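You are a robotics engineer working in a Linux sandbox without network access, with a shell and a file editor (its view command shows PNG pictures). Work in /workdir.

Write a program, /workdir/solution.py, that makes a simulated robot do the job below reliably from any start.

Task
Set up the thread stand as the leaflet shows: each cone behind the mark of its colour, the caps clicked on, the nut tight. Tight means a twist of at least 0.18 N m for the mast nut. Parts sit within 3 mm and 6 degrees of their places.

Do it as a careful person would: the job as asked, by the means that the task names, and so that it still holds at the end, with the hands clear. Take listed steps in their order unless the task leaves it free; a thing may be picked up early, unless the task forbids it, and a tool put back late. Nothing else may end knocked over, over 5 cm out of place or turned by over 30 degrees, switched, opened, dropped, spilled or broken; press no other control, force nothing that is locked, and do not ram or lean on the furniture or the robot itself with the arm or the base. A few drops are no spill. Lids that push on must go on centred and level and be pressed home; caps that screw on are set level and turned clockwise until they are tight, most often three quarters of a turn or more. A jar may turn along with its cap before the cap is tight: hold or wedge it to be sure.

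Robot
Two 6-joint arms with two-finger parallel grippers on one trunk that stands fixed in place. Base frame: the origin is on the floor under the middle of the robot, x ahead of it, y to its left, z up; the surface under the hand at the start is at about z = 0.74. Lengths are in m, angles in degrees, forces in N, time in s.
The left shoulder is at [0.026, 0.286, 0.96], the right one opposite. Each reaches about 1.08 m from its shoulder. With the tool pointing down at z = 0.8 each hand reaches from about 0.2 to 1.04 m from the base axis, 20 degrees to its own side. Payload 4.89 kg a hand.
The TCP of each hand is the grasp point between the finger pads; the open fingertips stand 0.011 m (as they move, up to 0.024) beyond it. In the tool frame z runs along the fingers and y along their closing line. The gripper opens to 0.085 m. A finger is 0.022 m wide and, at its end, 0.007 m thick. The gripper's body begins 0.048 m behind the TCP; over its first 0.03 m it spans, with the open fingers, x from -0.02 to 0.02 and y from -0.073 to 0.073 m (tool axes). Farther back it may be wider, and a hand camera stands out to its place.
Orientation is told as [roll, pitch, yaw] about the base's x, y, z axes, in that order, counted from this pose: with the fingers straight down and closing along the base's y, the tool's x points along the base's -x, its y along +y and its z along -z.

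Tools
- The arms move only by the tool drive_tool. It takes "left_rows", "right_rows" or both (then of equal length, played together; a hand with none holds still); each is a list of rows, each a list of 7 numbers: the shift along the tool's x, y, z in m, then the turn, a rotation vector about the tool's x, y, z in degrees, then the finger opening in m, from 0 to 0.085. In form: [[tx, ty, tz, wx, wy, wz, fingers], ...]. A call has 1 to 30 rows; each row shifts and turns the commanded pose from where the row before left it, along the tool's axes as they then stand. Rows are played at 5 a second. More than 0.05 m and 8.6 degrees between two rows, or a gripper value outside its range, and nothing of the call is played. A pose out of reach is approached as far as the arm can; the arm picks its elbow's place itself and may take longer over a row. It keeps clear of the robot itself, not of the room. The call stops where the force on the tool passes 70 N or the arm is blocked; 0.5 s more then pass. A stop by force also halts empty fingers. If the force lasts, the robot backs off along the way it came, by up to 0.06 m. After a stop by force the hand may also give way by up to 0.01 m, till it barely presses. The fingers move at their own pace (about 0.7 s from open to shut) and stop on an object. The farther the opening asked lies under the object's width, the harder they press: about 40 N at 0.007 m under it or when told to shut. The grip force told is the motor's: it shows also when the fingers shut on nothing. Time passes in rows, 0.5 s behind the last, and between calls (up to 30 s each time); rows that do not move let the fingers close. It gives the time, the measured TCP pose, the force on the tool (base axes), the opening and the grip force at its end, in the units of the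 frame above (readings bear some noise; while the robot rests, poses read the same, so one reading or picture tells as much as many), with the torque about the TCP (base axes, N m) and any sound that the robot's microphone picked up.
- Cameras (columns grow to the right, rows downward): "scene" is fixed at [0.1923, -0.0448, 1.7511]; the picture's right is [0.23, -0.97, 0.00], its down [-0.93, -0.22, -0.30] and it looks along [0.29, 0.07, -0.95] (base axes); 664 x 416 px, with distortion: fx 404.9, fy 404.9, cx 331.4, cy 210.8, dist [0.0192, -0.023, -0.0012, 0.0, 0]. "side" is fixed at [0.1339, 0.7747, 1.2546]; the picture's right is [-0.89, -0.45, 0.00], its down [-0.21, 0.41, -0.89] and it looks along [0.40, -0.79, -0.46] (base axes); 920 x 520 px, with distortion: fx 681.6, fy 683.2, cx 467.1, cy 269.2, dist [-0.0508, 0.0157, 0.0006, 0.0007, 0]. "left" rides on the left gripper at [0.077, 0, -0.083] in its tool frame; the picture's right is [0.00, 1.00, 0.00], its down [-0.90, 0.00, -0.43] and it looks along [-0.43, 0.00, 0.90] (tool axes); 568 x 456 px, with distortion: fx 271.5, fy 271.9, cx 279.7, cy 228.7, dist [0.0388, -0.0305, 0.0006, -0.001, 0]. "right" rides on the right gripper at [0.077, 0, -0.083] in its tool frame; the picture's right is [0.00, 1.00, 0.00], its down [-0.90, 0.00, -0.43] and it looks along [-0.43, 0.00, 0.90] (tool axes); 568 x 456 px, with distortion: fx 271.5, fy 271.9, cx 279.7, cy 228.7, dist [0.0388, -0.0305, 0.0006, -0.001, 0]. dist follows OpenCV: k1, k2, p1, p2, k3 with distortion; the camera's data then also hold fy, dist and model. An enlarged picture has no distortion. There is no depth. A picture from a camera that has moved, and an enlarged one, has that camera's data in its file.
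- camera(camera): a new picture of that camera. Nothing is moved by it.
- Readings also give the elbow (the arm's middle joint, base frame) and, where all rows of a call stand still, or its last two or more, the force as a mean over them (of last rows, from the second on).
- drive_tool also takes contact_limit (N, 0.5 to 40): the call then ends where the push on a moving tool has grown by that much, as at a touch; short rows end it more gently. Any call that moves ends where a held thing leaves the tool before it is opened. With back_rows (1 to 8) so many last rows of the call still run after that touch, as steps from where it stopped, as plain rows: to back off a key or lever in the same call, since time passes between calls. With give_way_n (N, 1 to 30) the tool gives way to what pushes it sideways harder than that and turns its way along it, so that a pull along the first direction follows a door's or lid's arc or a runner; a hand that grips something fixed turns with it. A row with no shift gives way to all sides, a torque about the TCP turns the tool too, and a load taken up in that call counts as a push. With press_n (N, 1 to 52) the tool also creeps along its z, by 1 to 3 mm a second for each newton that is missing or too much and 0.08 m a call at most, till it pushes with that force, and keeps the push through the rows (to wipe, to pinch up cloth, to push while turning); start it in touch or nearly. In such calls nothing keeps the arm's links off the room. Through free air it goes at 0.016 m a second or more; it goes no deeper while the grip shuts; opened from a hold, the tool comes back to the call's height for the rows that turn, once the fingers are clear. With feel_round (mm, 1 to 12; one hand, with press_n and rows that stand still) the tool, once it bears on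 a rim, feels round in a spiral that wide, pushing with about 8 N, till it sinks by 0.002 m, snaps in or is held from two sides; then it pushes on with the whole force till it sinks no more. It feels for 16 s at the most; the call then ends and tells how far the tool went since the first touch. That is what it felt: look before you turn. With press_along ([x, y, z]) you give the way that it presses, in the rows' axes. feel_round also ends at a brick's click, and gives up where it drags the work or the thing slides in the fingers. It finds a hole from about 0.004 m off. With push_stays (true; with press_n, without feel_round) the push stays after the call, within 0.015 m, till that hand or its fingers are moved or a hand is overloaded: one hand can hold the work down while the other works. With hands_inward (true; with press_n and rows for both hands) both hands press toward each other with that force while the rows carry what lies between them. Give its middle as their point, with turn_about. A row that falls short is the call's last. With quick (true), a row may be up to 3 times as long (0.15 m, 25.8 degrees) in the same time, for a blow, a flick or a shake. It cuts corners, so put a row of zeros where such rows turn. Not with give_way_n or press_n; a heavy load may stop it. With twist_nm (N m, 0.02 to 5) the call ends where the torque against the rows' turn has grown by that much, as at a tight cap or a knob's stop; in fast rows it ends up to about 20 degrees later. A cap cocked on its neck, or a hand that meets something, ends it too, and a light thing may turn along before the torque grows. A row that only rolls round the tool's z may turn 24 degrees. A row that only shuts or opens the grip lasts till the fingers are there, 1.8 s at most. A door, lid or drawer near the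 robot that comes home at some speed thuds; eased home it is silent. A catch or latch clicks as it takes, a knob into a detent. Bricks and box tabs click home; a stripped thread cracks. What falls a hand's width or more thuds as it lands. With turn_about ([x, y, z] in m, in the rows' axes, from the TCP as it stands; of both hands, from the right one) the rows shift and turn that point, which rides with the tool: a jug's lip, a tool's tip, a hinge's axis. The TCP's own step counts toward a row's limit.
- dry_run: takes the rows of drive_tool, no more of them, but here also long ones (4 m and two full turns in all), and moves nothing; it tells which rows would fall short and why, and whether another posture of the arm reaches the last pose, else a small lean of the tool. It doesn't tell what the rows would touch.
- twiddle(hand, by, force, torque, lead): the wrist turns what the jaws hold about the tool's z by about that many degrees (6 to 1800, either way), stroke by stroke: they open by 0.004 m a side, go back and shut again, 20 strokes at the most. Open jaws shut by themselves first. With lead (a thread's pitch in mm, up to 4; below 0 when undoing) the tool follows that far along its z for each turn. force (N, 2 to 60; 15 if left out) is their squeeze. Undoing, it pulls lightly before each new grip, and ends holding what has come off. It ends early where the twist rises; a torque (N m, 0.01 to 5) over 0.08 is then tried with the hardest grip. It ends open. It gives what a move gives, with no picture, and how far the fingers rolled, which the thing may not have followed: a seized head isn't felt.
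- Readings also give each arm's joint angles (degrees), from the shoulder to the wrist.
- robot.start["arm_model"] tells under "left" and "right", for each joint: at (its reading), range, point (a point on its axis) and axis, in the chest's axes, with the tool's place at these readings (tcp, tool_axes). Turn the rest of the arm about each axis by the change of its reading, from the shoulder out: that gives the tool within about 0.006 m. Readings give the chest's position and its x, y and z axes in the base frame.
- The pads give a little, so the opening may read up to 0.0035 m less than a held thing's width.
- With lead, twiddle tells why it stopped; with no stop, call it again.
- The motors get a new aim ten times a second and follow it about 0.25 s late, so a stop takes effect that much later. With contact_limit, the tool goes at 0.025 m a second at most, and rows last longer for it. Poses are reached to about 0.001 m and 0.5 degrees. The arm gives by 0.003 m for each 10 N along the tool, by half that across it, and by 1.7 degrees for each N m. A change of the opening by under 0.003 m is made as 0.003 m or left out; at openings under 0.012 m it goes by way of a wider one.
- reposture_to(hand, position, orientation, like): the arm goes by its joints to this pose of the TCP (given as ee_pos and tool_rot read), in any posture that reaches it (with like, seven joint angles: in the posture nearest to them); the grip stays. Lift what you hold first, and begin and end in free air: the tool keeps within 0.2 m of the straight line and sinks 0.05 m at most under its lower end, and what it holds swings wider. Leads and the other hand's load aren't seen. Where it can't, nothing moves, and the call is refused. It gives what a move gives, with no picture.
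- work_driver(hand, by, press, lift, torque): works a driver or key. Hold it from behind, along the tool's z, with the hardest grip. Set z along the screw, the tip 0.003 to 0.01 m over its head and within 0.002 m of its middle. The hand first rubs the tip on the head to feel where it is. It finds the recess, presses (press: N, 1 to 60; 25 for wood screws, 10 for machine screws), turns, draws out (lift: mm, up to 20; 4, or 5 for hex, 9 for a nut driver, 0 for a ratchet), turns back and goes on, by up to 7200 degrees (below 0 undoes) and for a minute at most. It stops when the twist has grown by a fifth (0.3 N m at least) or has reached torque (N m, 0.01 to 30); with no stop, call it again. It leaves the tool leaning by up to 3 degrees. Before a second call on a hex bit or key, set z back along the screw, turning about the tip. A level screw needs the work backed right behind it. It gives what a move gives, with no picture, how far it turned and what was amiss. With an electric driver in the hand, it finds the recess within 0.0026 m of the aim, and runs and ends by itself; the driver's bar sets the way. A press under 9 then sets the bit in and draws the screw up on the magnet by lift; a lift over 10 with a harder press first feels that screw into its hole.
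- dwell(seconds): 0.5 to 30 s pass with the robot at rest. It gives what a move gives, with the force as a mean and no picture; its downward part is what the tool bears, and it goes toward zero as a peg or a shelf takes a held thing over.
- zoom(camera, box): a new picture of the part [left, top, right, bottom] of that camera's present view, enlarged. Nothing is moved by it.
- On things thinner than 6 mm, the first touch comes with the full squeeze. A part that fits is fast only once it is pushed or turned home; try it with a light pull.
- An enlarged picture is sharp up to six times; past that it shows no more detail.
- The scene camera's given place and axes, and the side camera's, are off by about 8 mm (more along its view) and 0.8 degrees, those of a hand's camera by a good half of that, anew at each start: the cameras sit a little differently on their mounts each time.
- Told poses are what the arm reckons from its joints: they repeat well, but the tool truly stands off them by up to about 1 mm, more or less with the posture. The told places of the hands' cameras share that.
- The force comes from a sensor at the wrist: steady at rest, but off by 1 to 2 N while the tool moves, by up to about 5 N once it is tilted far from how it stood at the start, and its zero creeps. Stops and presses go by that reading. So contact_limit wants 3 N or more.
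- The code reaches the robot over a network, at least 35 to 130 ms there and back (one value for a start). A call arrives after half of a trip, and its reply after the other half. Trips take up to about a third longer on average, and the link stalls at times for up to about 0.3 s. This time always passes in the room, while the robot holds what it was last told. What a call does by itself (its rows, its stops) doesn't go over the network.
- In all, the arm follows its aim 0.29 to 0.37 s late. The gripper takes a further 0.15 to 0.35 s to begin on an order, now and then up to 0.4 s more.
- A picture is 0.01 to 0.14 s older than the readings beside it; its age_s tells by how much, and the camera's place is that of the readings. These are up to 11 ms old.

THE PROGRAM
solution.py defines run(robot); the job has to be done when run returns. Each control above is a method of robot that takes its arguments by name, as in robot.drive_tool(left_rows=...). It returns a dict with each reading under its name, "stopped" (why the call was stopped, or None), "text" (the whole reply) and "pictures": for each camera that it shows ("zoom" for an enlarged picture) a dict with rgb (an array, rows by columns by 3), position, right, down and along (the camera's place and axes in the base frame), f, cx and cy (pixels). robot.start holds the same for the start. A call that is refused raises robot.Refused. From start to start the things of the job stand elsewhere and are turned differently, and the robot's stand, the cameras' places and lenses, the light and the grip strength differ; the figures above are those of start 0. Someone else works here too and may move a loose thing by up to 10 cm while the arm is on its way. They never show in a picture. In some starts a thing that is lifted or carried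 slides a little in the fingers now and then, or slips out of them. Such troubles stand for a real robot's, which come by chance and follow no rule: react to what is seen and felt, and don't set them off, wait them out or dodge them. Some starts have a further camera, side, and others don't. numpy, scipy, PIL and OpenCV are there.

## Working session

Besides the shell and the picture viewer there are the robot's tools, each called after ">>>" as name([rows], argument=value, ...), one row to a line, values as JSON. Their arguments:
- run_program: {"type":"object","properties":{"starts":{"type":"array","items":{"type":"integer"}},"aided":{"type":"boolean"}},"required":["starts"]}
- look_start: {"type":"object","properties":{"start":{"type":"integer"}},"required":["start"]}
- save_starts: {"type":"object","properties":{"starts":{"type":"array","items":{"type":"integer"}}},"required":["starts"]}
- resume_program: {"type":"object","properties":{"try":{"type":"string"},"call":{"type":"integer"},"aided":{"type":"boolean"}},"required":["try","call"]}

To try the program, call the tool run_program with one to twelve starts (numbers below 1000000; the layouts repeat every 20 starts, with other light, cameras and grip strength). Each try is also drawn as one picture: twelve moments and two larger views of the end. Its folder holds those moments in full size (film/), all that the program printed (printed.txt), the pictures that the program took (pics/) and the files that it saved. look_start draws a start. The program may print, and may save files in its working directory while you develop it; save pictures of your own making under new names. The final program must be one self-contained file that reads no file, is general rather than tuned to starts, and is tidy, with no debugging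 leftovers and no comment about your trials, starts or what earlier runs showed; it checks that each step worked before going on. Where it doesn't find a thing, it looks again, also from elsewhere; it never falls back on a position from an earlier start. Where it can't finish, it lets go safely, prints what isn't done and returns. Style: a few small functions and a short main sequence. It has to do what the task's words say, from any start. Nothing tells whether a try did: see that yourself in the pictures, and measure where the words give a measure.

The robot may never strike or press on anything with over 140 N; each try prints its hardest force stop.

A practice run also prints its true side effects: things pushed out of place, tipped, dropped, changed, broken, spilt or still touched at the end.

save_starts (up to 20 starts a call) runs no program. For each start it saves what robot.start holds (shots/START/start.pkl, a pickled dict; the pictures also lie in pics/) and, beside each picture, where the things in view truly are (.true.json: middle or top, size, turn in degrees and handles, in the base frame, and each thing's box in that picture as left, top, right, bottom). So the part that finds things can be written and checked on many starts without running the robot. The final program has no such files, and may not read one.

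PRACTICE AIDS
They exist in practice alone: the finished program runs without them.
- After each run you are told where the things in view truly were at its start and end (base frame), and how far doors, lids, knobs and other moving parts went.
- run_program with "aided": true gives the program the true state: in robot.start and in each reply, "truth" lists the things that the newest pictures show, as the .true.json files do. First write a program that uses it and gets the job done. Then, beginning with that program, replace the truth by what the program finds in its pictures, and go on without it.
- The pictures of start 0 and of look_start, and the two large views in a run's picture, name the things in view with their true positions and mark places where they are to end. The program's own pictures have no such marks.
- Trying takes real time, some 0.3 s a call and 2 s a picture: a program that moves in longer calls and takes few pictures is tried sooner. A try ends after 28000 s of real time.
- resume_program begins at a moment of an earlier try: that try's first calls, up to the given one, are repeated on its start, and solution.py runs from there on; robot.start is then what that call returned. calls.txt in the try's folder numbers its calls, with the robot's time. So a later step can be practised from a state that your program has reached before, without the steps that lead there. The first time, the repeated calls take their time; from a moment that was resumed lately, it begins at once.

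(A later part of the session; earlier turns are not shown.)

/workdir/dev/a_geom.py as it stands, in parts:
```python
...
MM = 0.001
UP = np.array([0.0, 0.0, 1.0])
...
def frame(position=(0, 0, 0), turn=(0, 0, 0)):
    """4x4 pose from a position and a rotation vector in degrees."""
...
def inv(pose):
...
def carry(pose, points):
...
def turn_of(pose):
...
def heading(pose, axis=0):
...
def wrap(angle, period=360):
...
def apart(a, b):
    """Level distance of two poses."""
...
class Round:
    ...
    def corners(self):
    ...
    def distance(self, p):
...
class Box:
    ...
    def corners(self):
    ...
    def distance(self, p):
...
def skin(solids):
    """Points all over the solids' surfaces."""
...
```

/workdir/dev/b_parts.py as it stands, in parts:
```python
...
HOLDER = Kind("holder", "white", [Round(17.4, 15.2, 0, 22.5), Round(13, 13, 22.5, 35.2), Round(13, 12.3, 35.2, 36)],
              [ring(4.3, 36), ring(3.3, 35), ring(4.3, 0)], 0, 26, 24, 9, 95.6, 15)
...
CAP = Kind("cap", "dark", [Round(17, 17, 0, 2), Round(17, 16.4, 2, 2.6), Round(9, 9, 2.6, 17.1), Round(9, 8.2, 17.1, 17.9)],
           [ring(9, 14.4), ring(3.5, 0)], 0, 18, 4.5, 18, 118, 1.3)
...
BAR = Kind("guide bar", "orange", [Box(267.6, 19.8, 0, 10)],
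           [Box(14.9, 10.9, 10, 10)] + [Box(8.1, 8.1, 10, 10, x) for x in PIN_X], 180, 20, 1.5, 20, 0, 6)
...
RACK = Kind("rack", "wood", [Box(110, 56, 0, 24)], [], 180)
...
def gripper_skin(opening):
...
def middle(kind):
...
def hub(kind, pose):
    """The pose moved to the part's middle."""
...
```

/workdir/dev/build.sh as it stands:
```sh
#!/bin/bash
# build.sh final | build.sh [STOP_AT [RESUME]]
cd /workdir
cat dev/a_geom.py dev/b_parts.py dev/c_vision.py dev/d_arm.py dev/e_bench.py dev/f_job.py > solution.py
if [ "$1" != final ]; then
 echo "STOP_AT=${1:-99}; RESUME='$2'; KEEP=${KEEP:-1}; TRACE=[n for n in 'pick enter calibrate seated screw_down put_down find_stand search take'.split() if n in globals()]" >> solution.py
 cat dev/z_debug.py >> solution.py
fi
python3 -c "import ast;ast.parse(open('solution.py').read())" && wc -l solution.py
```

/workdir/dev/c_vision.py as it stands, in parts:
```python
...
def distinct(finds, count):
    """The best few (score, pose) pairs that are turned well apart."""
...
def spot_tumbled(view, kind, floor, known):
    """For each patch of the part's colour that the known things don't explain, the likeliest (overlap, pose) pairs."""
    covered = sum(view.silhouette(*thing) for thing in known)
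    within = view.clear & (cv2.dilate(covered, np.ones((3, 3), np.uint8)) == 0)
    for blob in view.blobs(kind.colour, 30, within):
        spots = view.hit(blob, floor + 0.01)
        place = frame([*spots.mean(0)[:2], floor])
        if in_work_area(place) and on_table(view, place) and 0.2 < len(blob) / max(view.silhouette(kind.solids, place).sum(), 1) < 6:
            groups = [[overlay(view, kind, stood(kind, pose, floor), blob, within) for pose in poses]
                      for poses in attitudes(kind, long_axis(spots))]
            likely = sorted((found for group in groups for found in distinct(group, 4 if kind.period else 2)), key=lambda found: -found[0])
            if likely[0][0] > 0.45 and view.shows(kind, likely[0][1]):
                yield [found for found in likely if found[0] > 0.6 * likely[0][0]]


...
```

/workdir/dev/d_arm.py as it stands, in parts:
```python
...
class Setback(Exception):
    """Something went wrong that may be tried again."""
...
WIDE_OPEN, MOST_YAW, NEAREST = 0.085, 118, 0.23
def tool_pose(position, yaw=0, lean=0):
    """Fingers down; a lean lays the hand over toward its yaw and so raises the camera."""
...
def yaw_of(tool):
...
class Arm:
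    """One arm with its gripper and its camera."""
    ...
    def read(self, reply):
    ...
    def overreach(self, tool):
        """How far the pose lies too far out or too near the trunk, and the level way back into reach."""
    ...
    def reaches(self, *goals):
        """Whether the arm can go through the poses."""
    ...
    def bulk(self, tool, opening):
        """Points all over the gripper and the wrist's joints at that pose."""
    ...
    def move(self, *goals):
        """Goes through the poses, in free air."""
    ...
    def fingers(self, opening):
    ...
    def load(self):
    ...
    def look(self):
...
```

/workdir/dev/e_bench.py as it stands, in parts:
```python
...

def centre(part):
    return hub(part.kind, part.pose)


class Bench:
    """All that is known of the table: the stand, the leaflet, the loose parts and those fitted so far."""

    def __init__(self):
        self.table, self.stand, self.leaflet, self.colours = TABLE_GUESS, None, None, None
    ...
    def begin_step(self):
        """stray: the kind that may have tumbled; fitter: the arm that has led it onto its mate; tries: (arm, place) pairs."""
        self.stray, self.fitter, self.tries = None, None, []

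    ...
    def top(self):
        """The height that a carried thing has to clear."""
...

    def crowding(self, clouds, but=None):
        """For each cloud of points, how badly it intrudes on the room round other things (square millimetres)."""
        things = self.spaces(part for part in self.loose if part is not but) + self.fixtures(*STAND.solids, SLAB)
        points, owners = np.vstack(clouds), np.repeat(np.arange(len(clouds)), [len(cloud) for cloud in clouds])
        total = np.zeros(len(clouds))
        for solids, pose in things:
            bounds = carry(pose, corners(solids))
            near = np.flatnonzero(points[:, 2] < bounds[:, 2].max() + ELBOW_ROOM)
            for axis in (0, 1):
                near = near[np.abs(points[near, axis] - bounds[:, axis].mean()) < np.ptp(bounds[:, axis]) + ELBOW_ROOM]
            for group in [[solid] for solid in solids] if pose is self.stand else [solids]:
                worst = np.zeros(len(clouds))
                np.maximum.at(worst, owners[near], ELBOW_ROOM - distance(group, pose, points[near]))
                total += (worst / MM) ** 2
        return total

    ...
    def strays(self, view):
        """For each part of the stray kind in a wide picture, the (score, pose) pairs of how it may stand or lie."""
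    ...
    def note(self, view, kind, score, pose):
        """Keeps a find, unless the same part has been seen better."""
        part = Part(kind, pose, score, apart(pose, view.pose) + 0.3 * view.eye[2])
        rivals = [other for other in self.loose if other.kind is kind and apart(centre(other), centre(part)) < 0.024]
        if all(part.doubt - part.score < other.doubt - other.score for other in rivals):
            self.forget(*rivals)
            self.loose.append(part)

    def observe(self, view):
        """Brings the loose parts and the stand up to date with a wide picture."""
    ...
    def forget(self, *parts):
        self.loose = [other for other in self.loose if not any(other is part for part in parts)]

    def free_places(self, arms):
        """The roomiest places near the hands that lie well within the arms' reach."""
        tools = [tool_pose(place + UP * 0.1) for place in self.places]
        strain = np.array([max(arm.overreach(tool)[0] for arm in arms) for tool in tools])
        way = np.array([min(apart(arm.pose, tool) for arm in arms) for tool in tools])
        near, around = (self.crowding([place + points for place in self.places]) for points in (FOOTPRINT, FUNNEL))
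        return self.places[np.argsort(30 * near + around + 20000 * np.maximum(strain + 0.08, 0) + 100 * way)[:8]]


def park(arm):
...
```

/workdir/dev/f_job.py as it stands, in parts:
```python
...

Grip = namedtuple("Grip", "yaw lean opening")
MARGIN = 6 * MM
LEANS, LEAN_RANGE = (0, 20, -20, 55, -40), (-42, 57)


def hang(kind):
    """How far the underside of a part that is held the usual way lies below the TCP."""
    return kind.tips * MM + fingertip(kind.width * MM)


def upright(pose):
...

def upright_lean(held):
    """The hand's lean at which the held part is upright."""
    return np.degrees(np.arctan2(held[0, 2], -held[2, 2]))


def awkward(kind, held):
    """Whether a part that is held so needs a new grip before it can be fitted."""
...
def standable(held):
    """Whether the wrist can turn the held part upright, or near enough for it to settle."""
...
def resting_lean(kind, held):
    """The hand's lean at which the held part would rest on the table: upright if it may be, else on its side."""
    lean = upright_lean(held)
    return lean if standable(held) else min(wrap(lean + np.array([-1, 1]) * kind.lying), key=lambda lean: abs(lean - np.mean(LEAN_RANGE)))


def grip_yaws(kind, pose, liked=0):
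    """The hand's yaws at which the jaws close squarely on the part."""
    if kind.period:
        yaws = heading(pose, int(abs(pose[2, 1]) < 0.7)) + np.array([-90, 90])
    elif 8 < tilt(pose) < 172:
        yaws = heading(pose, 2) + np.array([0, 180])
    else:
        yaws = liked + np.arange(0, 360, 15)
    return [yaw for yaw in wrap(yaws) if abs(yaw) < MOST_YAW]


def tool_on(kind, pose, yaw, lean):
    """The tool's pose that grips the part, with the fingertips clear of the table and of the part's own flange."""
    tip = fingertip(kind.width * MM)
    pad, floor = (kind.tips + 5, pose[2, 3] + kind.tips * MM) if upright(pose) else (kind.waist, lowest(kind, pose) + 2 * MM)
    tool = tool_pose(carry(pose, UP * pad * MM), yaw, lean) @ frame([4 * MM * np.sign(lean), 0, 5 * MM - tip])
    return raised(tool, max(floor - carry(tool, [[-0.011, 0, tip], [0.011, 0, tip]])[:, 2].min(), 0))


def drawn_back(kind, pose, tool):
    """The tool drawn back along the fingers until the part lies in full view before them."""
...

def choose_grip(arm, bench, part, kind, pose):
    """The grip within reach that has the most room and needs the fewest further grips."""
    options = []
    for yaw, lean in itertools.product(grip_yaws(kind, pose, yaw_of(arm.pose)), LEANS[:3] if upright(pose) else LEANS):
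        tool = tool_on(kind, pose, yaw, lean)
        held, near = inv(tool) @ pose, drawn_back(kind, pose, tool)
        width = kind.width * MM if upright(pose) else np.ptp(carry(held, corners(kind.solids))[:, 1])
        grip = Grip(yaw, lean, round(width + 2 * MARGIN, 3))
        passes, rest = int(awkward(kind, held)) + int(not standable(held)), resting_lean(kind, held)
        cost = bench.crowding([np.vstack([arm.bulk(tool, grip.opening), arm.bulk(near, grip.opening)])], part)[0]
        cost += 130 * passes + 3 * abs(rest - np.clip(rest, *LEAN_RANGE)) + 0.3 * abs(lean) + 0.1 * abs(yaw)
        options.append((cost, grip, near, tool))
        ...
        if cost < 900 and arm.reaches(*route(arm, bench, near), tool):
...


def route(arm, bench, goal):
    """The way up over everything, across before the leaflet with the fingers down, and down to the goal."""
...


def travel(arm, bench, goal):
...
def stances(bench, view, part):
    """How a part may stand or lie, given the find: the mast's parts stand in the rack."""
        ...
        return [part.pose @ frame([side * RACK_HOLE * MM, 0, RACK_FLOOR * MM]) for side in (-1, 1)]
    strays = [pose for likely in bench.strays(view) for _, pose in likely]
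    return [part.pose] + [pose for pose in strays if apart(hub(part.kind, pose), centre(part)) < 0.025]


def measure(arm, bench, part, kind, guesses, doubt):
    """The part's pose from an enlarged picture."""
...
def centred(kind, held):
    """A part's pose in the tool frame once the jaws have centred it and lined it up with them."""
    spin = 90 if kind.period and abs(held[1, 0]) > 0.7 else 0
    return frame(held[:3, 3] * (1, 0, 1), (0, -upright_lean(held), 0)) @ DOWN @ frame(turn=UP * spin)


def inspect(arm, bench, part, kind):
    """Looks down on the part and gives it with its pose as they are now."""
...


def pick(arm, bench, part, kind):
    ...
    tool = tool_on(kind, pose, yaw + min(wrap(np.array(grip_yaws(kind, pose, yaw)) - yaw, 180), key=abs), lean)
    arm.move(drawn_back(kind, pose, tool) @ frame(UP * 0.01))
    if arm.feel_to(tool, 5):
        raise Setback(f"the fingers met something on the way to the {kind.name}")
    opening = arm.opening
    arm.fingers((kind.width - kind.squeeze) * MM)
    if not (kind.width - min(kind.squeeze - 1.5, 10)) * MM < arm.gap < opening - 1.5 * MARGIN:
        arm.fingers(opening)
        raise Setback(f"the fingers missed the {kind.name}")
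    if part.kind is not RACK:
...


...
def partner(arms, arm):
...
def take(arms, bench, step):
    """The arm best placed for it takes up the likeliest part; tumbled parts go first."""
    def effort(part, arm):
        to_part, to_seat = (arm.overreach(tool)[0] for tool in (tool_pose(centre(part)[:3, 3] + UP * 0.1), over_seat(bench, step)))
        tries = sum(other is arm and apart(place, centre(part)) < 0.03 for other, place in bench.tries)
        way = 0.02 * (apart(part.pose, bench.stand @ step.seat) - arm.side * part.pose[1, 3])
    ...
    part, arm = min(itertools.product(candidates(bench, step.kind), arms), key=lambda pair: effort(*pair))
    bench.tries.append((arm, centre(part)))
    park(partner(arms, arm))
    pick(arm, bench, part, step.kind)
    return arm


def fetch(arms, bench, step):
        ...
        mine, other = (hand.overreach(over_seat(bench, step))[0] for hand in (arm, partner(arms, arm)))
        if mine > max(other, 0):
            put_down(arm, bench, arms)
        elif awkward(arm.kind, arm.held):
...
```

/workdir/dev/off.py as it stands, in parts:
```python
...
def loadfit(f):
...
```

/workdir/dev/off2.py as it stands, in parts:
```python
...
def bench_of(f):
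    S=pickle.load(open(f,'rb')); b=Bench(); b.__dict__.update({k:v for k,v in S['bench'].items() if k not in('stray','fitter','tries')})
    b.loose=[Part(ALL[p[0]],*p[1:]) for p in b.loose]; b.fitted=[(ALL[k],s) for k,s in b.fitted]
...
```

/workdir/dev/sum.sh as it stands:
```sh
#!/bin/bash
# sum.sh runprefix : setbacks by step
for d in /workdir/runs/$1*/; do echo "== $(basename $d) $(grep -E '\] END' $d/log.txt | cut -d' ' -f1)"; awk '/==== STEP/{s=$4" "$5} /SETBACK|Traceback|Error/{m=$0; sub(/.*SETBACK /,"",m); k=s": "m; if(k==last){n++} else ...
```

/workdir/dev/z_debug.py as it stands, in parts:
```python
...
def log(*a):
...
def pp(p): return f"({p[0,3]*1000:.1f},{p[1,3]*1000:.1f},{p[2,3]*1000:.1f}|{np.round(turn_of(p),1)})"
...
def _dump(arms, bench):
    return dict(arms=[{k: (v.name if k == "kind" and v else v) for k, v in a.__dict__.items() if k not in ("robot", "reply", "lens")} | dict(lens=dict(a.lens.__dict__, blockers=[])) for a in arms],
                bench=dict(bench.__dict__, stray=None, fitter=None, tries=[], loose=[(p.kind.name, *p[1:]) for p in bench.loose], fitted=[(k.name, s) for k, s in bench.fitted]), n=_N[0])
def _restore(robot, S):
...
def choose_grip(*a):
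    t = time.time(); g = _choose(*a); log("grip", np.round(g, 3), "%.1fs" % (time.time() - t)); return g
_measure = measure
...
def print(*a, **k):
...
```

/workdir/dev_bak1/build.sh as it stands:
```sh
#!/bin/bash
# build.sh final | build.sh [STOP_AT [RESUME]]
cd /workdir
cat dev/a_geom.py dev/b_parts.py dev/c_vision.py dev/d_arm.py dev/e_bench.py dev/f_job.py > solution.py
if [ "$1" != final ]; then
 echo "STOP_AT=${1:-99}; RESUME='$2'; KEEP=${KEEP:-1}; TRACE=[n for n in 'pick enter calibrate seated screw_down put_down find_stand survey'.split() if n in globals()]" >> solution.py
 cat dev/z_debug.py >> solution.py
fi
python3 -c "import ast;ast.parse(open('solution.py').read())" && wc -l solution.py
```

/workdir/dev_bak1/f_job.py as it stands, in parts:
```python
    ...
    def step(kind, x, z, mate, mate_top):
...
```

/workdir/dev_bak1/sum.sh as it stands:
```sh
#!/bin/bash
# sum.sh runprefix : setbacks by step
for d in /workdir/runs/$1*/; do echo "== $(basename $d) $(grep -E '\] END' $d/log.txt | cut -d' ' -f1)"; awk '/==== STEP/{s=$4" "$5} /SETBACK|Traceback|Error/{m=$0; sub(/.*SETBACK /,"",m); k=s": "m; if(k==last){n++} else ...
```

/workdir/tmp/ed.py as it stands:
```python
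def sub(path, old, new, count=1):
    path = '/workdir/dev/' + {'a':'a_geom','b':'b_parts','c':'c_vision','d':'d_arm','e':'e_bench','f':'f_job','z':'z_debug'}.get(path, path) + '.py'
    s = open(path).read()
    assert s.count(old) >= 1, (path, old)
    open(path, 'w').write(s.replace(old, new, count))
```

```bash
cd /workdir && ls runs/025_start33/state* runs/025_start0/state*; grep -E "STEP 8" runs/025_start33/log.txt runs/025_start0/log.txt | cut -c1-330
cat > tmp/t8.py <<'E'
exec(open('/workdir/dev/off2.py').read())
class R:
    def dry_run(s,**k): return {"text":""}
def arms_of(f):
    S=pickle.load(open(f,'rb')); out=[]
    for d in S["arms"]:
        a=Arm.__new__(Arm); a.__dict__.update(d); a.robot=R(); a.kind=None; out.append(a)
    return out
f=sys.argv[1]
b,_,n=bench_of(f); arms=arms_of(f)
v,k,g,sp,pose,sh,o=loadfit(sys.argv[2])
print(pp(pose),pp(b.stand),pp(b.leaflet))
for p in b.loose: print(p.kind.name,pp(centre(p)),round(p.score,2),round(p.doubt,2))
arm=arms[0]; part=min((p for p in b.loose if p.kind is k),key=lambda p:apart(centre(p),hub(k,pose)))
for yaw, lean in itertools.product(grip_yaws(k, pose, 0), LEANS):
    tool = tool_on(k, pose, yaw, lean); held, near = inv(tool) @ pose, drawn_back(k, pose, tool)
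    width = np.ptp(carry(held, corners(k.solids))[:, 1]); op=round(width + 2 * MARGIN, 3)
    print(round(yaw),lean,op,b.crowding([np.vstack([arm.bulk(tool,op), arm.bulk(near,op)])], part), int(awkward(k, held)) + int(not standable(held)), resting_lean(k,held), [round(arm.overreach(g)[0],3) for g in (*route(arm,b,near),tool)])
E
python3 tmp/t8.py runs/025_start33/state08_2.pkl runs/025_start33/f165con.pkl
```

```text
runs/025_start0/state04_0.pkl
runs/025_start0/state04_1.pkl
runs/025_start0/state08_0.pkl
runs/025_start0/state08_1.pkl
runs/025_start0/state08_2.pkl
runs/025_start0/state08_3.pkl
runs/025_start0/state08_4.pkl
runs/025_start0/state08_5.pkl
runs/025_start0/state09_0.pkl
runs/025_start0/state09_1.pkl
runs/025_start0/state12_0.pkl
runs/025_start0/state12_1.pkl
runs/025_start0/state12_2.pkl
runs/025_start0/state12_3.pkl
runs/025_start33/state04_0.pkl
runs/025_start33/state04_1.pkl
runs/025_start33/state08_0.pkl
runs/025_start33/state08_1.pkl
runs/025_start33/state08_2.pkl
runs/025_start33/state09_0.pkl
runs/025_start33/state09_1.pkl
runs/025_start33/state09_2.pkl
runs/025_start33/state12_0.pkl
runs/025_start33/state12_1.pkl
runs/025_start33/state12_2.pkl
runs/025_start33/log.txt:[106|166s] ==== STEP 8 yellow cone try 0 loose: red77,32 cus49,-20 cap52,-29 cap60,-20 cap66,-33 rac71,-22 nut88,-10 yel77,23 gre64,22 blu65,34 cus57,12 cus77,-1 hol56,23 hol80,10 cap58,-13 cus48,23 hol51,36 gui48,-1 hol59,41
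runs/025_start33/log.txt:[119|183s] ==== STEP 8 yellow cone try 1 loose: cus49,-20 cap52,-29 cap60,-20 cap66,-33 rac71,-22 nut88,-10 gre64,22 blu65,34 cus57,12 cus77,-1 hol56,23 cap58,-13 cus48,23 hol51,36 gui48,-1 hol59,41 red77,32 hol80,10
runs/025_start33/log.txt:[167|253s] ==== STEP 8 yellow cone try 2 loose: red77,32 hol80,10 hol51,36 cus49,-20 cap52,-29 rac71,-22 cap60,-20 cap66,-33 nut89,-10 cus48,23 hol56,23 gui48,-0 gui46,5 gui42,-28 blu65,34 cus77,-2 hol59,41 yel58,2L gre63,22 cus57,12 cap58,-13 yel54,2L
runs/025_start0/log.txt:[106|169s] ==== STEP 8 yellow cone try 0 loose: hol63,54 cus42,-28 cap50,-29 cap51,-36 cap52,-20 cap58,-27 rac66,-28 nut73,-31 yel72,19 gui71,-7 cus49,6 hol43,-10 gre63,18 red85,26 blu64,28 cus44,24 cus51,14 hol55,34 hol48,43
runs/025_start0/log.txt:[119|185s] ==== STEP 8 yellow cone try 1 loose: hol63,54 cus42,-28 cap50,-29 cap51,-36 cap52,-20 cap58,-27 rac66,-28 nut73,-31 gui71,-7 cus49,6 hol43,-10 gre63,18 cus44,24 cus51,14 hol55,34 hol48,43 red84,26 blu64,28
runs/025_start0/log.txt:[167|257s] ==== STEP 8 yellow cone try 2 loose: cus44,24 red84,26 hol48,43 hol55,33 cus42,-28 cap50,-29 cap51,-36 cap52,-21 cap58,-27 rac66,-28 nut73,-30 gre62,19 cus49,6 cus51,14 gui71,-7 hol43,-9 blu64,28 yel81,47L hol63,54 yel83,46L
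runs/025_start0/log.txt:[199|299s] ==== STEP 8 yellow cone try 3 loose: blu64,28 yel81,47L hol48,43 hol55,34 cus42,-28 cap50,-29 cap51,-36 cap52,-20 cap58,-27 rac66,-28 nut73,-30 gre62,19 red84,26 cus49,6 cus51,14 gui71,-7 cus44,24 hol43,-9 hol63,54 yel83,46L
runs/025_start0/log.txt:[230|342s] ==== STEP 8 yellow cone try 4 loose: yel81,47L cus44,24 hol48,43 hol55,34 cus42,-28 cap50,-29 cap51,-36 cap58,-27 rac66,-28 nut73,-30 gre62,19 red84,26 blu64,28 cap52,-20 gui71,-7 cus49,6 cus51,14 hol43,-10 hol63,54 yel83,46L
runs/025_start0/log.txt:[262|383s] ==== STEP 8 yellow cone try 5 loose: yel81,47L hol48,43 hol55,34 red84,26 cus42,-28 cap50,-29 cap51,-36 cap52,-20 cap58,-27 rac66,-28 nut73,-30 gre62,19 blu64,28 cus49,6 cus51,14 gui71,-7 cus44,24 hol43,-10 hol63,54 yel83,46L
(540.9,24.4,767.0|[ 79.1  70.1 -71.3]) (671.7,12.6,740.0|[  0.    0.  -88.2]) (836.7,146.7,740.1|[0.  0.  3.1])
red cone (771.1,322.3,782.6|[0. 0. 0.]) 0.88 0.66
holder (801.3,103.4,758.1|[0. 0. 0.]) 0.85 0.7
holder (512.1,358.0,758.1|[0. 0. 0.]) 0.92 0.57
cushion (492.8,-202.2,744.6|[0. 0. 0.]) 1.0 0.56
cap (517.8,-285.7,749.0|[0. 0. 0.]) 1.0 0.47
rack (709.2,-222.0,752.1|[ 0.   0.  86.8]) 0.85 0.67
cap (595.4,-196.6,749.0|[0. 0. 0.]) 1.0 0.59
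cap (664.6,-326.0,749.0|[0. 0. 0.]) 0.98 0.46
nut (885.2,-103.8,746.3|[0. 0. 0.]) 1.0 0.73
cushion (482.8,226.0,744.6|[0. 0. 0.]) 1.0 0.63
holder (564.5,229.7,758.1|[0. 0. 0.]) 0.99 0.64
guide bar (476.3,-3.2,745.1|[  0.   0. 106.]) 0.98 0.45
guide bar (459.5,53.7,745.1|[  0.    0.  105.7]) 0.77 0.52
guide bar (418.9,-284.4,745.1|[ 0.   0.  90.4]) 0.77 0.7
blue cone (652.3,335.1,782.6|[0. 0. 0.]) 0.93 0.45
cushion (767.3,-17.3,744.6|[0. 0. 0.]) 0.99 0.58
holder (587.9,406.1,758.1|[0. 0. 0.]) 0.95 0.53
yellow cone (566.0,-23.5,762.5|[ 85.2  65.3 -76.7]) 1 1.02
green cone (632.3,223.9,782.6|[0. 0. 0.]) 1.0 0.63
cushion (571.9,121.0,744.6|[0. 0. 0.]) 1.0 0.52
cap (583.9,-129.5,749.0|[0. 0. 0.]) 1.0 0.35
yellow cone (536.9,-18.0,762.4|[ 77.9  71.1 -69.9]) 0.89 0.42
-97 0 0.065 [1435.49] 2 0.1792510830766787 [np.float64(-0.203), np.float64(-0.227), np.float64(-0.247), np.float64(-0.253)]
-97 20 0.065 [1460.84] 2 20.17925108307668 [np.float64(-0.203), np.float64(-0.157), np.float64(-0.18), np.float64(-0.196)]
-97 -20 0.065 [1457.13] 2 -19.82074891692332 [np.float64(-0.203), np.float64(-0.29), np.float64(-0.306), np.float64(-0.299)]
-97 55 0.065 [1462.19] 1 -41.020748916923324 [np.float64(-0.203), np.float64(-0.022), np.float64(-0.041), np.float64(-0.081)]
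-97 -40 0.065 [1518.29] 2 -39.82074891692332 [np.float64(-0.203), np.float64(-0.322), np.float64(-0.322), np.float64(-0.331)]
83 0 0.065 [1435.49] 2 -0.1792510830766787 [np.float64(-0.203), np.float64(-0.227), np.float64(-0.247), np.float64(-0.253)]
83 20 0.065 [1457.13] 2 19.82074891692332 [np.float64(-0.203), np.float64(-0.29), np.float64(-0.306), np.float64(-0.299)]
83 -20 0.065 [1460.84] 1 76.02074891692332 [np.float64(-0.203), np.float64(-0.157), np.float64(-0.18), np.float64(-0.196)]
83 55 0.065 [1648.06] 2 54.82074891692332 [np.float64(-0.203), np.float64(-0.307), np.float64(-0.307), np.float64(-0.323)]
83 -40 0.065 [1449.73] 1 56.02074891692332 [np.float64(-0.203), np.float64(-0.079), np.float64(-0.1), np.float64(-0.131)]
```

```bash
cd /workdir && cat > tmp/p.py <<'E'
exec(open('/workdir/tmp/ed.py').read())
sub('c', "distinct(group, 4 if kind.period else 2)", "distinct(group, 4)")
sub('e', '''def centre(part):
    return hub(part.kind, part.pose)
''', '''def centre(part):
    return hub(part.kind, part.pose)


def clash(a, b):
    """Whether two finds would take up the same room."""
    return distance(a.kind.solids, a.pose, carry(b.pose, skin(b.kind.solids))).min() < -3.5 * MM
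''')
sub('e', '''        """stray: the kind that may have tumbled; fitter: the arm that has led it onto its mate; tries: (arm, place) pairs."""
        self.stray, self.fitter, self.tries = None, None, []''',
'''        """stray: the kind that may have tumbled; fitter: the arm that has led it onto its mate; visits: (arm, place) pairs
        and grips: the tool's poses, of the tries to take it."""
        self.stray, self.fitter, self.visits, self.grips = None, None, [], []''')
sub('e', "def crowding(self, clouds, but=None):", "def crowding(self, clouds, *but):")
sub('e', "for part in self.loose if part is not but)", "for part in self.loose if not among(part, but))")
sub('e', "if not any(other is part for part in parts)]", "if not among(other, parts)]")
sub('e', '''def clash(a, b):''', '''def among(part, parts):
    return any(other is part for other in parts)


def clash(a, b):''')
sub('e', "if other.kind is kind and apart(centre(other), centre(part)) < 0.024]", "if other.kind is kind and (apart(centre(other), centre(part)) < 0.024 or clash(other, part))]")
sub('e', '''    def free_places(self, arms):''', '''    def pin_down(self, part, *earlier):
        """Keeps a part that was measured from near, in place of earlier finds of it and of all that it rules out."""
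        self.forget(*earlier, *(other for other in self.loose if other.kind is not RACK and clash(part, other)))
        self.loose.append(part)
        return part

    def free_places(self, arms):''')

sub('f', '''def upright_lean(held):
    """The hand's lean at which the held part is upright."""
    return np.degrees(np.arctan2(held[0, 2], -held[2, 2]))
''', '''def endwise(held):
    """Whether the jaws hold the part by its two ends."""
    return abs(held[1, 2]) > 0.7


def upright_lean(held):
    """The hand's lean at which the held part is upright."""
    return 180 if endwise(held) else np.degrees(np.arctan2(held[0, 2], -held[2, 2]))
''')
sub('f', '''    lean = upright_lean(held)
    return lean if standable(held) else min(wrap(lean + np.array([-1, 1]) * kind.lying), key=lambda lean: abs(lean - np.mean(LEAN_RANGE)))
''', '''    if standable(held):
        return upright_lean(held)
    leans = [0] if endwise(held) else wrap(upright_lean(held) + np.array([-1, 1]) * kind.lying)
    return min(leans, key=lambda lean: abs(lean - np.mean(LEAN_RANGE)))
''')
sub('f', "yaws = heading(pose, 2) + np.array([0, 180])", "yaws = heading(pose, 2) + np.arange(0, 360, 90 if kind in (HOLDER, CAP) else 180)")
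sub('f', '''    tool = tool_pose(carry(pose, UP * pad * MM), yaw, lean) @ frame([4 * MM * np.sign(lean), 0, 5 * MM - tip])
''', '''    spot = middle(kind) if endwise(inv(tool_pose(UP, yaw)) @ pose) else UP * pad * MM
    tool = tool_pose(carry(pose, spot), yaw, lean) @ frame([4 * MM * np.sign(lean), 0, 5 * MM - tip])
''')
s = open('/workdir/dev/f_job.py').read()
a, b = s.index("def choose_grip("), s.index("def route(")
s = s[:a] + '''def grip_options(arm, bench, kind, pose):
    """Each grip on the part, with the room that it takes and a cost for the further grips that it would need."""
    for yaw, lean in itertools.product(grip_yaws(kind, pose, yaw_of(arm.pose)), LEANS[:3] if upright(pose) else LEANS):
        tool = tool_on(kind, pose, yaw, lean)
        held, near = inv(tool) @ pose, drawn_back(kind, pose, tool)
        width = kind.width * MM if upright(pose) else np.ptp(carry(held, corners(kind.solids))[:, 1])
        opening, rest = round(width + 2 * MARGIN, 3), resting_lean(kind, held)
        passes = int(awkward(kind, held)) + int(not standable(held))
        tries = sum(apart(tool, other) < 0.015 and np.linalg.norm(turn_of(inv(other) @ tool)) < 25 for other in bench.grips)
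        cost = 130 * passes + 250 * tries + 3 * abs(rest - np.clip(rest, *LEAN_RANGE)) + 0.3 * abs(lean) + 0.1 * abs(yaw)
        room = np.vstack([arm.bulk(tool, opening), arm.bulk(near, opening), carry(tool, gripper_skin(kind.width * MM))])
        if arm.overreach(tool)[0] < 0.03:
            yield Grip(yaw, lean, opening, near, tool, room, cost)


def choose_grip(arm, bench, part, kind, pose):
    """The grip within reach that has the most room and needs the fewest further grips."""
    grips = list(grip_options(arm, bench, kind, pose))
    crowding = bench.crowding([grip.room for grip in grips], part) if grips else []
    for crowd, grip in sorted(zip(crowding, grips), key=lambda option: option[0] + option[1].cost):
        if arm.reaches(*route(arm, bench, grip.near), grip.tool):
            if crowd > TIGHT:
                blame_neighbour(bench, part, grip, crowd)
            if crowd < 3 * TIGHT:
                return grip
    raise Setback(f"the {arm.name} hand can't get at the {kind.name}")


def blame_neighbour(bench, part, grip, crowd):
    """Raises Hemmed if there is a loose part that takes much of the grip's room."""
    movable = [other for other in bench.loose if other is not part and other.kind not in (RACK, BAR)]
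    gains = [crowd - bench.crowding([grip.room], part, other)[0] for other in movable]
    if max(gains, default=0) > TIGHT / 2:
        raise Hemmed(movable[np.argmax(gains)])


''' + s[b:]
open('/workdir/dev/f_job.py', 'w').write(s)
sub('f', '''Grip = namedtuple("Grip", "yaw lean opening")
MARGIN = 6 * MM
''', '''Grip = namedtuple("Grip", "yaw lean opening near tool room cost")
MARGIN, TIGHT = 6 * MM, 280
''')
sub('f', '''def hang(kind):''', '''class Hemmed(Setback):
    """A neighbour stands in the hand's way."""

    def __init__(self, neighbour):
        super().__init__(f"a {neighbour.kind.name} is in the way")
        self.neighbour = neighbour


def hang(kind):''')
sub('f', "strays = [pose for likely in bench.strays(view) for _, pose in likely]", "strays = [pose for likely in bench.strays(view) for _, pose in likely] if part.kind is bench.stray else []")
sub('f', '''    spin = 90 if kind.period and abs(held[1, 0]) > 0.7 else 0
''', '''    if endwise(held):
        return frame(hub(kind, held)[:3, 3] * (1, 0, 1), (-90 * np.sign(held[1, 2]), 0, 0)) @ frame(-middle(kind))
    spin = 90 if kind.period and abs(held[1, 0]) > 0.7 else 0
''')
s = open('/workdir/dev/f_job.py').read()
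a, b = s.index("def inspect("), s.index("    arm.move(drawn_back(kind, pose, tool) @ frame(UP * 0.01))")
s = s[:a] + '''def inspect(arm, bench, known, kind):
    """Looks down on the part and gives it with its pose as they are now."""
    arm.opening, bench.stray = WIDE_OPEN, bench.stray if upright(known.pose) else kind
    travel(arm, bench, tool_pose([*centre(known)[:2, 3], max(0.93, bench.top() + 0.05)], min(grip_yaws(kind, known.pose), key=abs)))
    view = arm.look()
    bench.observe(view)
    seen = [other for other in bench.loose if other.kind is known.kind and apart(centre(other), centre(known)) < 0.05]
    if not seen:
        raise Setback(f"the {kind.name} has been moved")
    part = max(seen, key=lambda other: other.score - other.doubt - 5 * apart(centre(other), centre(known)))
    pose = measure(arm, bench, part, kind, stances(bench, view, part), 5)
    return part if part.kind is RACK else bench.pin_down(part._replace(pose=pose), part, known), pose


def pick(arm, bench, part, kind):
    """Looks at the part from above, then from near, grips it and lifts it."""
    part, pose = inspect(arm, bench, part, kind)
    grip = choose_grip(arm, bench, part, kind, pose)
    arm.opening = grip.opening
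    arm.move(*route(arm, bench, grip.near))
    pose = measure(arm, bench, part, kind, [pose], 2)
    tool = tool_on(kind, pose, grip.yaw + min(wrap(np.array(grip_yaws(kind, pose, grip.yaw)) - grip.yaw, 180), key=abs), grip.lean)
    bench.grips.append(tool)
''' + s[b:]
open('/workdir/dev/f_job.py', 'w').write(s)
sub('f', '''    opening = arm.opening
    arm.fingers((kind.width - kind.squeeze) * MM)
    if not (kind.width - min(kind.squeeze - 1.5, 10)) * MM < arm.gap < opening - 1.5 * MARGIN:
        arm.fingers(opening)
''', '''    arm.fingers((kind.width - kind.squeeze) * MM)
    if not (kind.width - min(kind.squeeze - 1.5, 10)) * MM < arm.gap < grip.opening - 1.5 * MARGIN:
        arm.fingers(grip.opening)
''')
sub('f', "for other, place in bench.tries)", "for other, place in bench.visits)")
sub('f', '''    bench.tries.append((arm, centre(part)))
    park(partner(arms, arm))
    pick(arm, bench, part, step.kind)
    return arm
''', '''    bench.visits.append((arm, centre(part)))
    park(partner(arms, arm))
    try:
        pick(arm, bench, part, step.kind)
    except Hemmed as hemmed:
        pick(arm, bench, hemmed.neighbour, hemmed.neighbour.kind)
    return arm
''')
sub('f', '''    """The arm best placed for it takes up the likeliest part; tumbled parts go first."""''', '''    """The arm best placed for it takes up the likeliest part, tumbled ones first, or else what stands in its way."""''')
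sub('f', '''        if mine > max(other, 0):
''', '''        if arm.kind is not step.kind or mine > max(other, 0):
''')
sub('z', 'log("grip", np.round(g, 3), ', 'log("grip", np.round(g[:3], 3), "crowd %.0f" % a[1].crowding([g.room], a[2])[0], ')
sub('z', 'tries=[]', 'visits=[], grips=[]')
E
python3 tmp/p.py && sed -i "s/'tries')/'tries','visits','grips')/" dev/off2.py && KEEP=0 dev/build.sh 99
```

```text
1720 solution.py
```

>>> run_program(starts=[42,46,53,57,58,59], aided=true)

```text
start 42: the program ran to its end; ended at 955 s after 1368 calls; force stops 0; side effects: ts nut is still touched; picture: runs/026_start42/film.png
truly, at the start (base frame, m): thread stand base middle [0.472, 0.07, 0.801], turned -90.0 degrees; cone cushion middle [0.57, 0.201, 0.744], turned -122.0 degrees; cone holder middle [0.315, 0.431, 0.758], turned 43.0 degrees; thread cone middle [0.58, 0.299, 0.782], turned -80.0 degrees; cone cushion middle [0.373, 0.066, 0.744], turned 81.0 degrees; cone holder middle [0.424, 0.44, 0.758], turned 90.0 degrees; thread cone middle [0.437, 0.308, 0.782], turned -84.0 degrees; cone cushion middle [0.286, -0.252, 0.744], turned -155.0 degrees; cone holder middle [0.571, 0.121, 0.758], turned -102.0 degrees; thread cone middle [0.638, 0.39, 0.782], turned -66.0 degrees; cone cushion middle [0.372, -0.046, 0.744], turned -121.0 degrees; cone holder middle [0.369, 0.221, 0.758], turned -148.0 degrees; thread cone middle [0.519, 0.418, 0.782], turned -98.0 degrees; mast foot middle [0.505, -0.156, 0.795], turned -85.0 degrees; mast rod middle [0.511, -0.215, 0.802], turned -85.0 degrees; thread guide bar middle [0.305, 0.07, 0.745], turned -90.0 degrees
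truly, at the end (base frame, m): thread stand base middle [0.472, 0.07, 0.801], turned -90.0 degrees; cone cushion middle [0.48, 0.192, 0.758], turned 117.0 degrees; cone holder middle [0.48, -0.052, 0.781], turned 20.0 degrees; thread cone middle [0.48, 0.193, 0.805], turned -169.0 degrees; cone cushion middle [0.48, 0.122, 0.758], turned -12.0 degrees; cone holder middle [0.48, 0.122, 0.781], turned -1.0 degrees; thread cone middle [0.48, 0.121, 0.805], turned -174.0 degrees; cone cushion middle [0.48, -0.053, 0.758], turned -46.0 degrees; cone holder middle [0.48, 0.017, 0.781], turned -21.0 degrees; thread cone middle [0.48, 0.017, 0.805], turned 22.0 degrees; cone cushion middle [0.481, 0.017, 0.758], turned -32.0 degrees; cone holder middle [0.48, 0.192, 0.781], turned 116.0 degrees; thread cone middle [0.479, -0.052, 0.805], turned -8.0 degrees; mast foot middle [0.48, 0.07, 0.805], turned -90.0 degrees; mast rod middle [0.481, 0.07, 0.892], turned -91.0 degrees; thread guide bar middle [0.481, 0.069, 0.933], turned 89.0 degrees
nut not fitted

start 46: the program ran to its end; ended at 912 s after 564 calls; force stops 0; side effects: none; picture: runs/026_start46/film.png
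truly, at the start (base frame, m): thread stand base middle [0.465, -0.073, 0.801], turned -87.0 degrees; cone cushion middle [0.598, -0.005, 0.744], turned 142.0 degrees; cone holder middle [0.756, 0.241, 0.758], turned 179.0 degrees; thread cone middle [0.624, 0.104, 0.782], turned -113.0 degrees; cone cushion middle [0.365, 0.161, 0.744], turned 86.0 degrees; cone holder middle [0.568, 0.305, 0.758], turned 119.0 degrees; thread cone middle [0.44, 0.14, 0.782], turned -97.0 degrees; cone cushion middle [0.304, -0.447, 0.744], turned -17.0 degrees; cone holder middle [0.299, 0.273, 0.758], turned 63.0 degrees; thread cone middle [0.593, 0.21, 0.782], turned -82.0 degrees; cone cushion middle [0.592, -0.18, 0.744], turned 7.0 degrees; cone holder middle [0.414, 0.238, 0.758], turned 147.0 degrees; thread cone middle [0.491, 0.222, 0.782], turned -81.0 degrees; mast foot middle [0.507, -0.325, 0.795], turned -82.0 degrees; mast rod middle [0.516, -0.385, 0.802], turned -82.0 degrees; thread guide bar middle [0.314, -0.065, 0.745], turned -91.0 degrees
truly, at the end (base frame, m): thread stand base middle [0.465, -0.073, 0.801], turned -87.0 degrees; cone cushion middle [0.47, -0.02, 0.758], turned 44.0 degrees; thread cone middle [0.466, 0.05, 0.805], turned 161.0 degrees; cone cushion middle [0.476, -0.125, 0.758], turned 176.0 degrees; cone holder middle [0.47, -0.02, 0.781], turned 47.0 degrees; thread cone middle [0.47, -0.02, 0.805], turned -168.0 degrees; cone cushion middle [0.48, -0.194, 0.758], turned -38.0 degrees; cone holder middle [0.48, -0.194, 0.781], turned 141.0 degrees; thread cone middle [0.476, -0.125, 0.805], turned 12.0 degrees; cone cushion middle [0.466, 0.049, 0.758], turned -71.0 degrees; cone holder middle [0.466, 0.049, 0.781], turned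 64.0 degrees; thread cone middle [0.48, -0.195, 0.805], turned 13.0 degrees; mast foot middle [0.473, -0.072, 0.805], turned -87.0 degrees; mast rod middle [0.473, -0.072, 0.892], turned -87.0 degrees; thread guide bar middle [0.473, -0.072, 0.933], turned 96.0 degrees; spool cap middle [0.476, -0.124, 0.858], turned 160.0 degrees
The thread stand is set up.

start 53: the program ran to its end; ended at 1090 s after 673 calls; force stops 0; side effects: none; picture: runs/026_start53/film.png
truly, at the start (base frame, m): thread stand base middle [0.671, 0.012, 0.801], turned -88.0 degrees; cone cushion middle [0.571, 0.121, 0.744], turned 162.0 degrees; cone holder middle [0.565, 0.226, 0.758], turned -170.0 degrees; thread cone middle [0.767, 0.227, 0.782], turned -88.0 degrees; cone cushion middle [0.483, 0.224, 0.744], turned -39.0 degrees; cone holder middle [0.685, 0.404, 0.758], turned -153.0 degrees; thread cone middle [0.634, 0.221, 0.782], turned 164.0 degrees; cone cushion middle [0.765, -0.017, 0.744], turned -86.0 degrees; cone holder middle [0.781, 0.138, 0.758], turned 131.0 degrees; thread cone middle [0.768, 0.32, 0.782], turned -85.0 degrees; cone cushion middle [0.492, -0.203, 0.744], turned -3.0 degrees; cone holder middle [0.512, 0.358, 0.758], turned -179.0 degrees; thread cone middle [0.651, 0.333, 0.782], turned -100.0 degrees; mast foot middle [0.711, -0.195, 0.795], turned -94.0 degrees; mast rod middle [0.707, -0.255, 0.802], turned -94.0 degrees; thread guide bar middle [0.476, -0.007, 0.745], turned 106.0 degrees
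truly, at the end (base frame, m): thread stand base middle [0.671, 0.012, 0.801], turned -88.0 degrees; cone cushion middle [0.676, 0.134, 0.758], turned 76.0 degrees; cone holder middle [0.676, 0.134, 0.781], turned 107.0 degrees; thread cone middle [0.676, 0.133, 0.805], turned 70.0 degrees; cone cushion middle [0.678, 0.064, 0.758], turned -133.0 degrees; cone holder middle [0.681, -0.04, 0.781], turned -103.0 degrees; thread cone middle [0.678, 0.064, 0.805], turned 90.0 degrees; cone cushion middle [0.683, -0.11, 0.758], turned 13.0 degrees; cone holder middle [0.678, 0.064, 0.781], turned 1.0 degrees; thread cone middle [0.681, -0.041, 0.805], turned 7.0 degrees; cone cushion middle [0.681, -0.04, 0.758], turned 87.0 degrees; cone holder middle [0.683, -0.11, 0.781], turned -88.0 degrees; thread cone middle [0.682, -0.111, 0.805], turned -9.0 degrees; mast foot middle [0.679, 0.012, 0.805], turned 90.0 degrees; mast rod middle [0.679, 0.012, 0.892], turned 89.0 degrees; thread guide bar middle [0.679, 0.012, 0.933], turned -87.0 degrees
The thread stand is set up.

start 57: the program ran to its end; ended at 1088 s after 663 calls; force stops 0; side effects: none; picture: runs/026_start57/film.png
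truly, at the start (base frame, m): thread stand base middle [0.522, -0.13, 0.801], turned -90.0 degrees; cone cushion middle [0.596, 0.239, 0.744], turned 81.0 degrees; cone holder middle [0.666, -0.078, 0.758], turned 163.0 degrees; thread cone middle [0.635, 0.112, 0.782], turned -89.0 degrees; cone cushion middle [0.423, -0.001, 0.744], turned -168.0 degrees; cone holder middle [0.608, 0.029, 0.758], turned 5.0 degrees; thread cone middle [0.53, 0.09, 0.782], turned -84.0 degrees; cone cushion middle [0.385, -0.187, 0.744], turned 66.0 degrees; cone holder middle [0.417, -0.1, 0.758], turned -34.0 degrees; thread cone middle [0.716, 0.15, 0.782], turned -79.0 degrees; cone cushion middle [0.343, -0.305, 0.744], turned -41.0 degrees; cone holder middle [0.426, 0.162, 0.758], turned 73.0 degrees; thread cone middle [0.517, 0.173, 0.782], turned -86.0 degrees; mast foot middle [0.547, -0.357, 0.795], turned -92.0 degrees; mast rod middle [0.546, -0.417, 0.802], turned -92.0 degrees; thread guide bar middle [0.335, 0.01, 0.745], turned -81.0 degrees
truly, at the end (base frame, m): thread stand base middle [0.522, -0.13, 0.801], turned -90.0 degrees; cone cushion middle [0.53, -0.008, 0.758], turned -15.0 degrees; cone holder middle [0.53, -0.078, 0.781], turned 68.0 degrees; thread cone middle [0.531, -0.008, 0.805], turned -179.0 degrees; cone cushion middle [0.53, -0.182, 0.758], turned -70.0 degrees; cone holder middle [0.53, -0.183, 0.781], turned 156.0 degrees; thread cone middle [0.531, -0.077, 0.805], turned -173.0 degrees; cone cushion middle [0.53, -0.078, 0.758], turned -20.0 degrees; cone holder middle [0.53, -0.009, 0.781], turned -120.0 degrees; thread cone middle [0.53, -0.183, 0.805], turned 12.0 degrees; cone cushion middle [0.53, -0.252, 0.758], turned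 38.0 degrees; cone holder middle [0.53, -0.252, 0.781], turned 160.0 degrees; thread cone middle [0.53, -0.252, 0.805], turned 4.0 degrees; mast foot middle [0.53, -0.13, 0.805], turned 89.0 degrees; mast rod middle [0.53, -0.13, 0.892], turned 88.0 degrees; thread guide bar middle [0.53, -0.13, 0.933], turned -88.0 degrees
The thread stand is set up.

start 58: the program ran to its end; ended at 3876 s after 2061 calls; force stops 0; side effects: none; picture: runs/026_start58/film.png
truly, at the start (base frame, m): thread stand base middle [0.631, 0.063, 0.801], turned -91.0 degrees; cone cushion middle [0.533, 0.507, 0.744], turned 156.0 degrees; cone holder middle [0.516, 0.384, 0.758], turned 4.0 degrees; thread cone middle [0.761, 0.276, 0.782], turned -113.0 degrees; cone cushion middle [0.759, -0.013, 0.744], turned 42.0 degrees; cone holder middle [0.521, 0.273, 0.758], turned -110.0 degrees; thread cone middle [0.658, 0.272, 0.782], turned -84.0 degrees; cone cushion middle [0.756, 0.151, 0.744], turned -134.0 degrees; cone holder middle [0.539, -0.053, 0.758], turned 4.0 degrees; thread cone middle [0.798, 0.407, 0.782], turned 135.0 degrees; cone cushion middle [0.458, -0.149, 0.744], turned 173.0 degrees; cone holder middle [0.461, 0.443, 0.758], turned -179.0 degrees; thread cone middle [0.673, 0.371, 0.782], turned -96.0 degrees; mast foot middle [0.657, -0.169, 0.795], turned -93.0 degrees; mast rod middle [0.655, -0.229, 0.802], turned -93.0 degrees; thread guide bar middle [0.484, 0.039, 0.745], turned -88.0 degrees
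truly, at the end (base frame, m): thread stand base middle [0.631, 0.063, 0.801], turned -91.0 degrees; cone cushion middle [0.641, 0.185, 0.758], turned 70.0 degrees; cone holder middle [0.64, 0.114, 0.781], turned -82.0 degrees; thread cone middle [0.642, 0.185, 0.805], turned 156.0 degrees; cone cushion middle [0.638, -0.059, 0.758], turned 139.0 degrees; cone holder middle [0.638, 0.01, 0.781], turned -23.0 degrees; thread cone middle [0.64, 0.115, 0.805], turned 156.0 degrees; cone cushion middle [0.64, 0.114, 0.758], turned 134.0 degrees; cone holder middle [0.641, 0.184, 0.781], turned -86.0 degrees; thread cone middle [0.638, 0.01, 0.805], turned -136.0 degrees; cone cushion middle [0.638, 0.011, 0.758], turned -107.0 degrees; cone holder middle [0.637, -0.06, 0.781], turned -91.0 degrees; thread cone middle [0.637, -0.06, 0.805], turned -8.0 degrees; mast foot middle [0.639, 0.062, 0.805], turned 87.0 degrees; mast rod middle [0.639, 0.062, 0.892], turned 86.0 degrees; thread guide bar middle [0.639, 0.062, 0.933], turned -90.0 degrees
nut not fitted

start 59: the program ran to its end; ended at 1686 s after 1259 calls; force stops 0; side effects: none; picture: runs/026_start59/film.png
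truly, at the start (base frame, m): thread stand base middle [0.475, -0.039, 0.801], turned -95.0 degrees; cone cushion middle [0.313, 0.277, 0.744], turned 14.0 degrees; cone holder middle [0.28, 0.155, 0.758], turned -131.0 degrees; thread cone middle [0.603, 0.201, 0.782], turned 134.0 degrees; cone cushion middle [0.367, 0.102, 0.744], turned -90.0 degrees; cone holder middle [0.62, 0.391, 0.758], turned -68.0 degrees; thread cone middle [0.446, 0.182, 0.782], turned -76.0 degrees; cone cushion middle [0.591, -0.064, 0.744], turned -83.0 degrees; cone holder middle [0.352, 0.352, 0.758], turned 60.0 degrees; thread cone middle [0.586, 0.291, 0.782], turned -90.0 degrees; cone cushion middle [0.451, -0.453, 0.744], turned -173.0 degrees; cone holder middle [0.616, 0.047, 0.758], turned 2.0 degrees; thread cone middle [0.484, 0.297, 0.782], turned -89.0 degrees; mast foot middle [0.495, -0.279, 0.795], turned -82.0 degrees; mast rod middle [0.504, -0.338, 0.802], turned -82.0 degrees; thread guide bar middle [0.267, -0.089, 0.745], turned -87.0 degrees
truly, at the end (base frame, m): thread stand base middle [0.475, -0.039, 0.801], turned -95.0 degrees; cone cushion middle [0.473, -0.16, 0.758], turned 101.0 degrees; cone holder middle [0.473, -0.161, 0.781], turned -44.0 degrees; thread cone middle [0.493, 0.083, 0.805], turned 39.0 degrees; cone cushion middle [0.494, 0.082, 0.758], turned 174.0 degrees; cone holder middle [0.494, 0.083, 0.781], turned -162.0 degrees; thread cone middle [0.489, 0.012, 0.805], turned -171.0 degrees; cone cushion middle [0.479, -0.091, 0.758], turned 13.0 degrees; cone holder middle [0.478, -0.091, 0.781], turned 148.0 degrees; thread cone middle [0.478, -0.092, 0.805], turned -5.0 degrees; cone cushion middle [0.487, 0.013, 0.758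], turned 96.0 degrees; cone holder middle [0.488, 0.013, 0.781], turned -92.0 degrees; thread cone middle [0.473, -0.161, 0.805], turned -4.0 degrees; mast foot middle [0.483, -0.039, 0.805], turned -95.0 degrees; mast rod middle [0.483, -0.039, 0.892], turned -95.0 degrees; thread guide bar middle [0.483, -0.039, 0.933], turned -94.0 degrees
nut not fitted
```

```bash
cd /workdir && N=16 dev/sum.sh 026
```

```text
== 026_start42 [1368|1108s]
  [340|491s] 12 cap: the cap missed the pin
  [505|855s] 19 nut: the right arm was held up x28
== 026_start46 [564|1403s]
== 026_start53 [673|1471s]
  [157|253s] 5 holder: the holder left the fingers
  [252|402s] 8 yellow: the yellow cone left the fingers
  [530|903s] 18 guide: the guide bar left the fingers
== 026_start57 [663|1523s]
  [310|495s] 12 cap: the cap missed the pin
  [340|551s] 13 cap: the cap missed the pin
  [391|655s] 15 cap: the cap missed the pin
  [508|994s] 19 nut: the nut is not on the stud
== 026_start58 [2061|12305s]
  [248|399s] 10 red: no red cone where it seemed to be
  [501|955s] 19 nut: the nut is not on the stud x3
  [705|1254s] 19 nut: no nut where it seemed to be
  [880|2641s] 19 nut: the nut does not get tight x10
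== 026_start59 [1259|1636s]
  [289|468s] 12 cap: no cap where it seemed to be
  [388|671s] 15 cap: the left arm was held up
  [563|993s] 19 nut: the nut is not on the stud
  [603|1040s] 19 nut: a cap is in the way
  [607|1044s] 19 nut: a nut is in the way
  [640|1088s] 19 nut: a cap is in the way
  [643|1092s] 19 nut: no cap where it seemed to be
  [680|1136s] 19 nut: a cap is in the way
  [683|1139s] 19 nut: no cap where it seemed to be
  [719|1183s] 19 nut: a red cone is in the way
  [767|1195s] 19 nut: the left hand can't get at the red cone
  [802|1237s] 19 nut: a red cone is in the way
  [805|1240s] 19 nut: no red cone where it seemed to be
  [841|1282s] 19 nut: the left hand can't get at the nut
  [916|1332s] 19 nut: a yellow cone is in the way
  [964|1343s] 19 nut: the right hand can't get at the yellow cone
```

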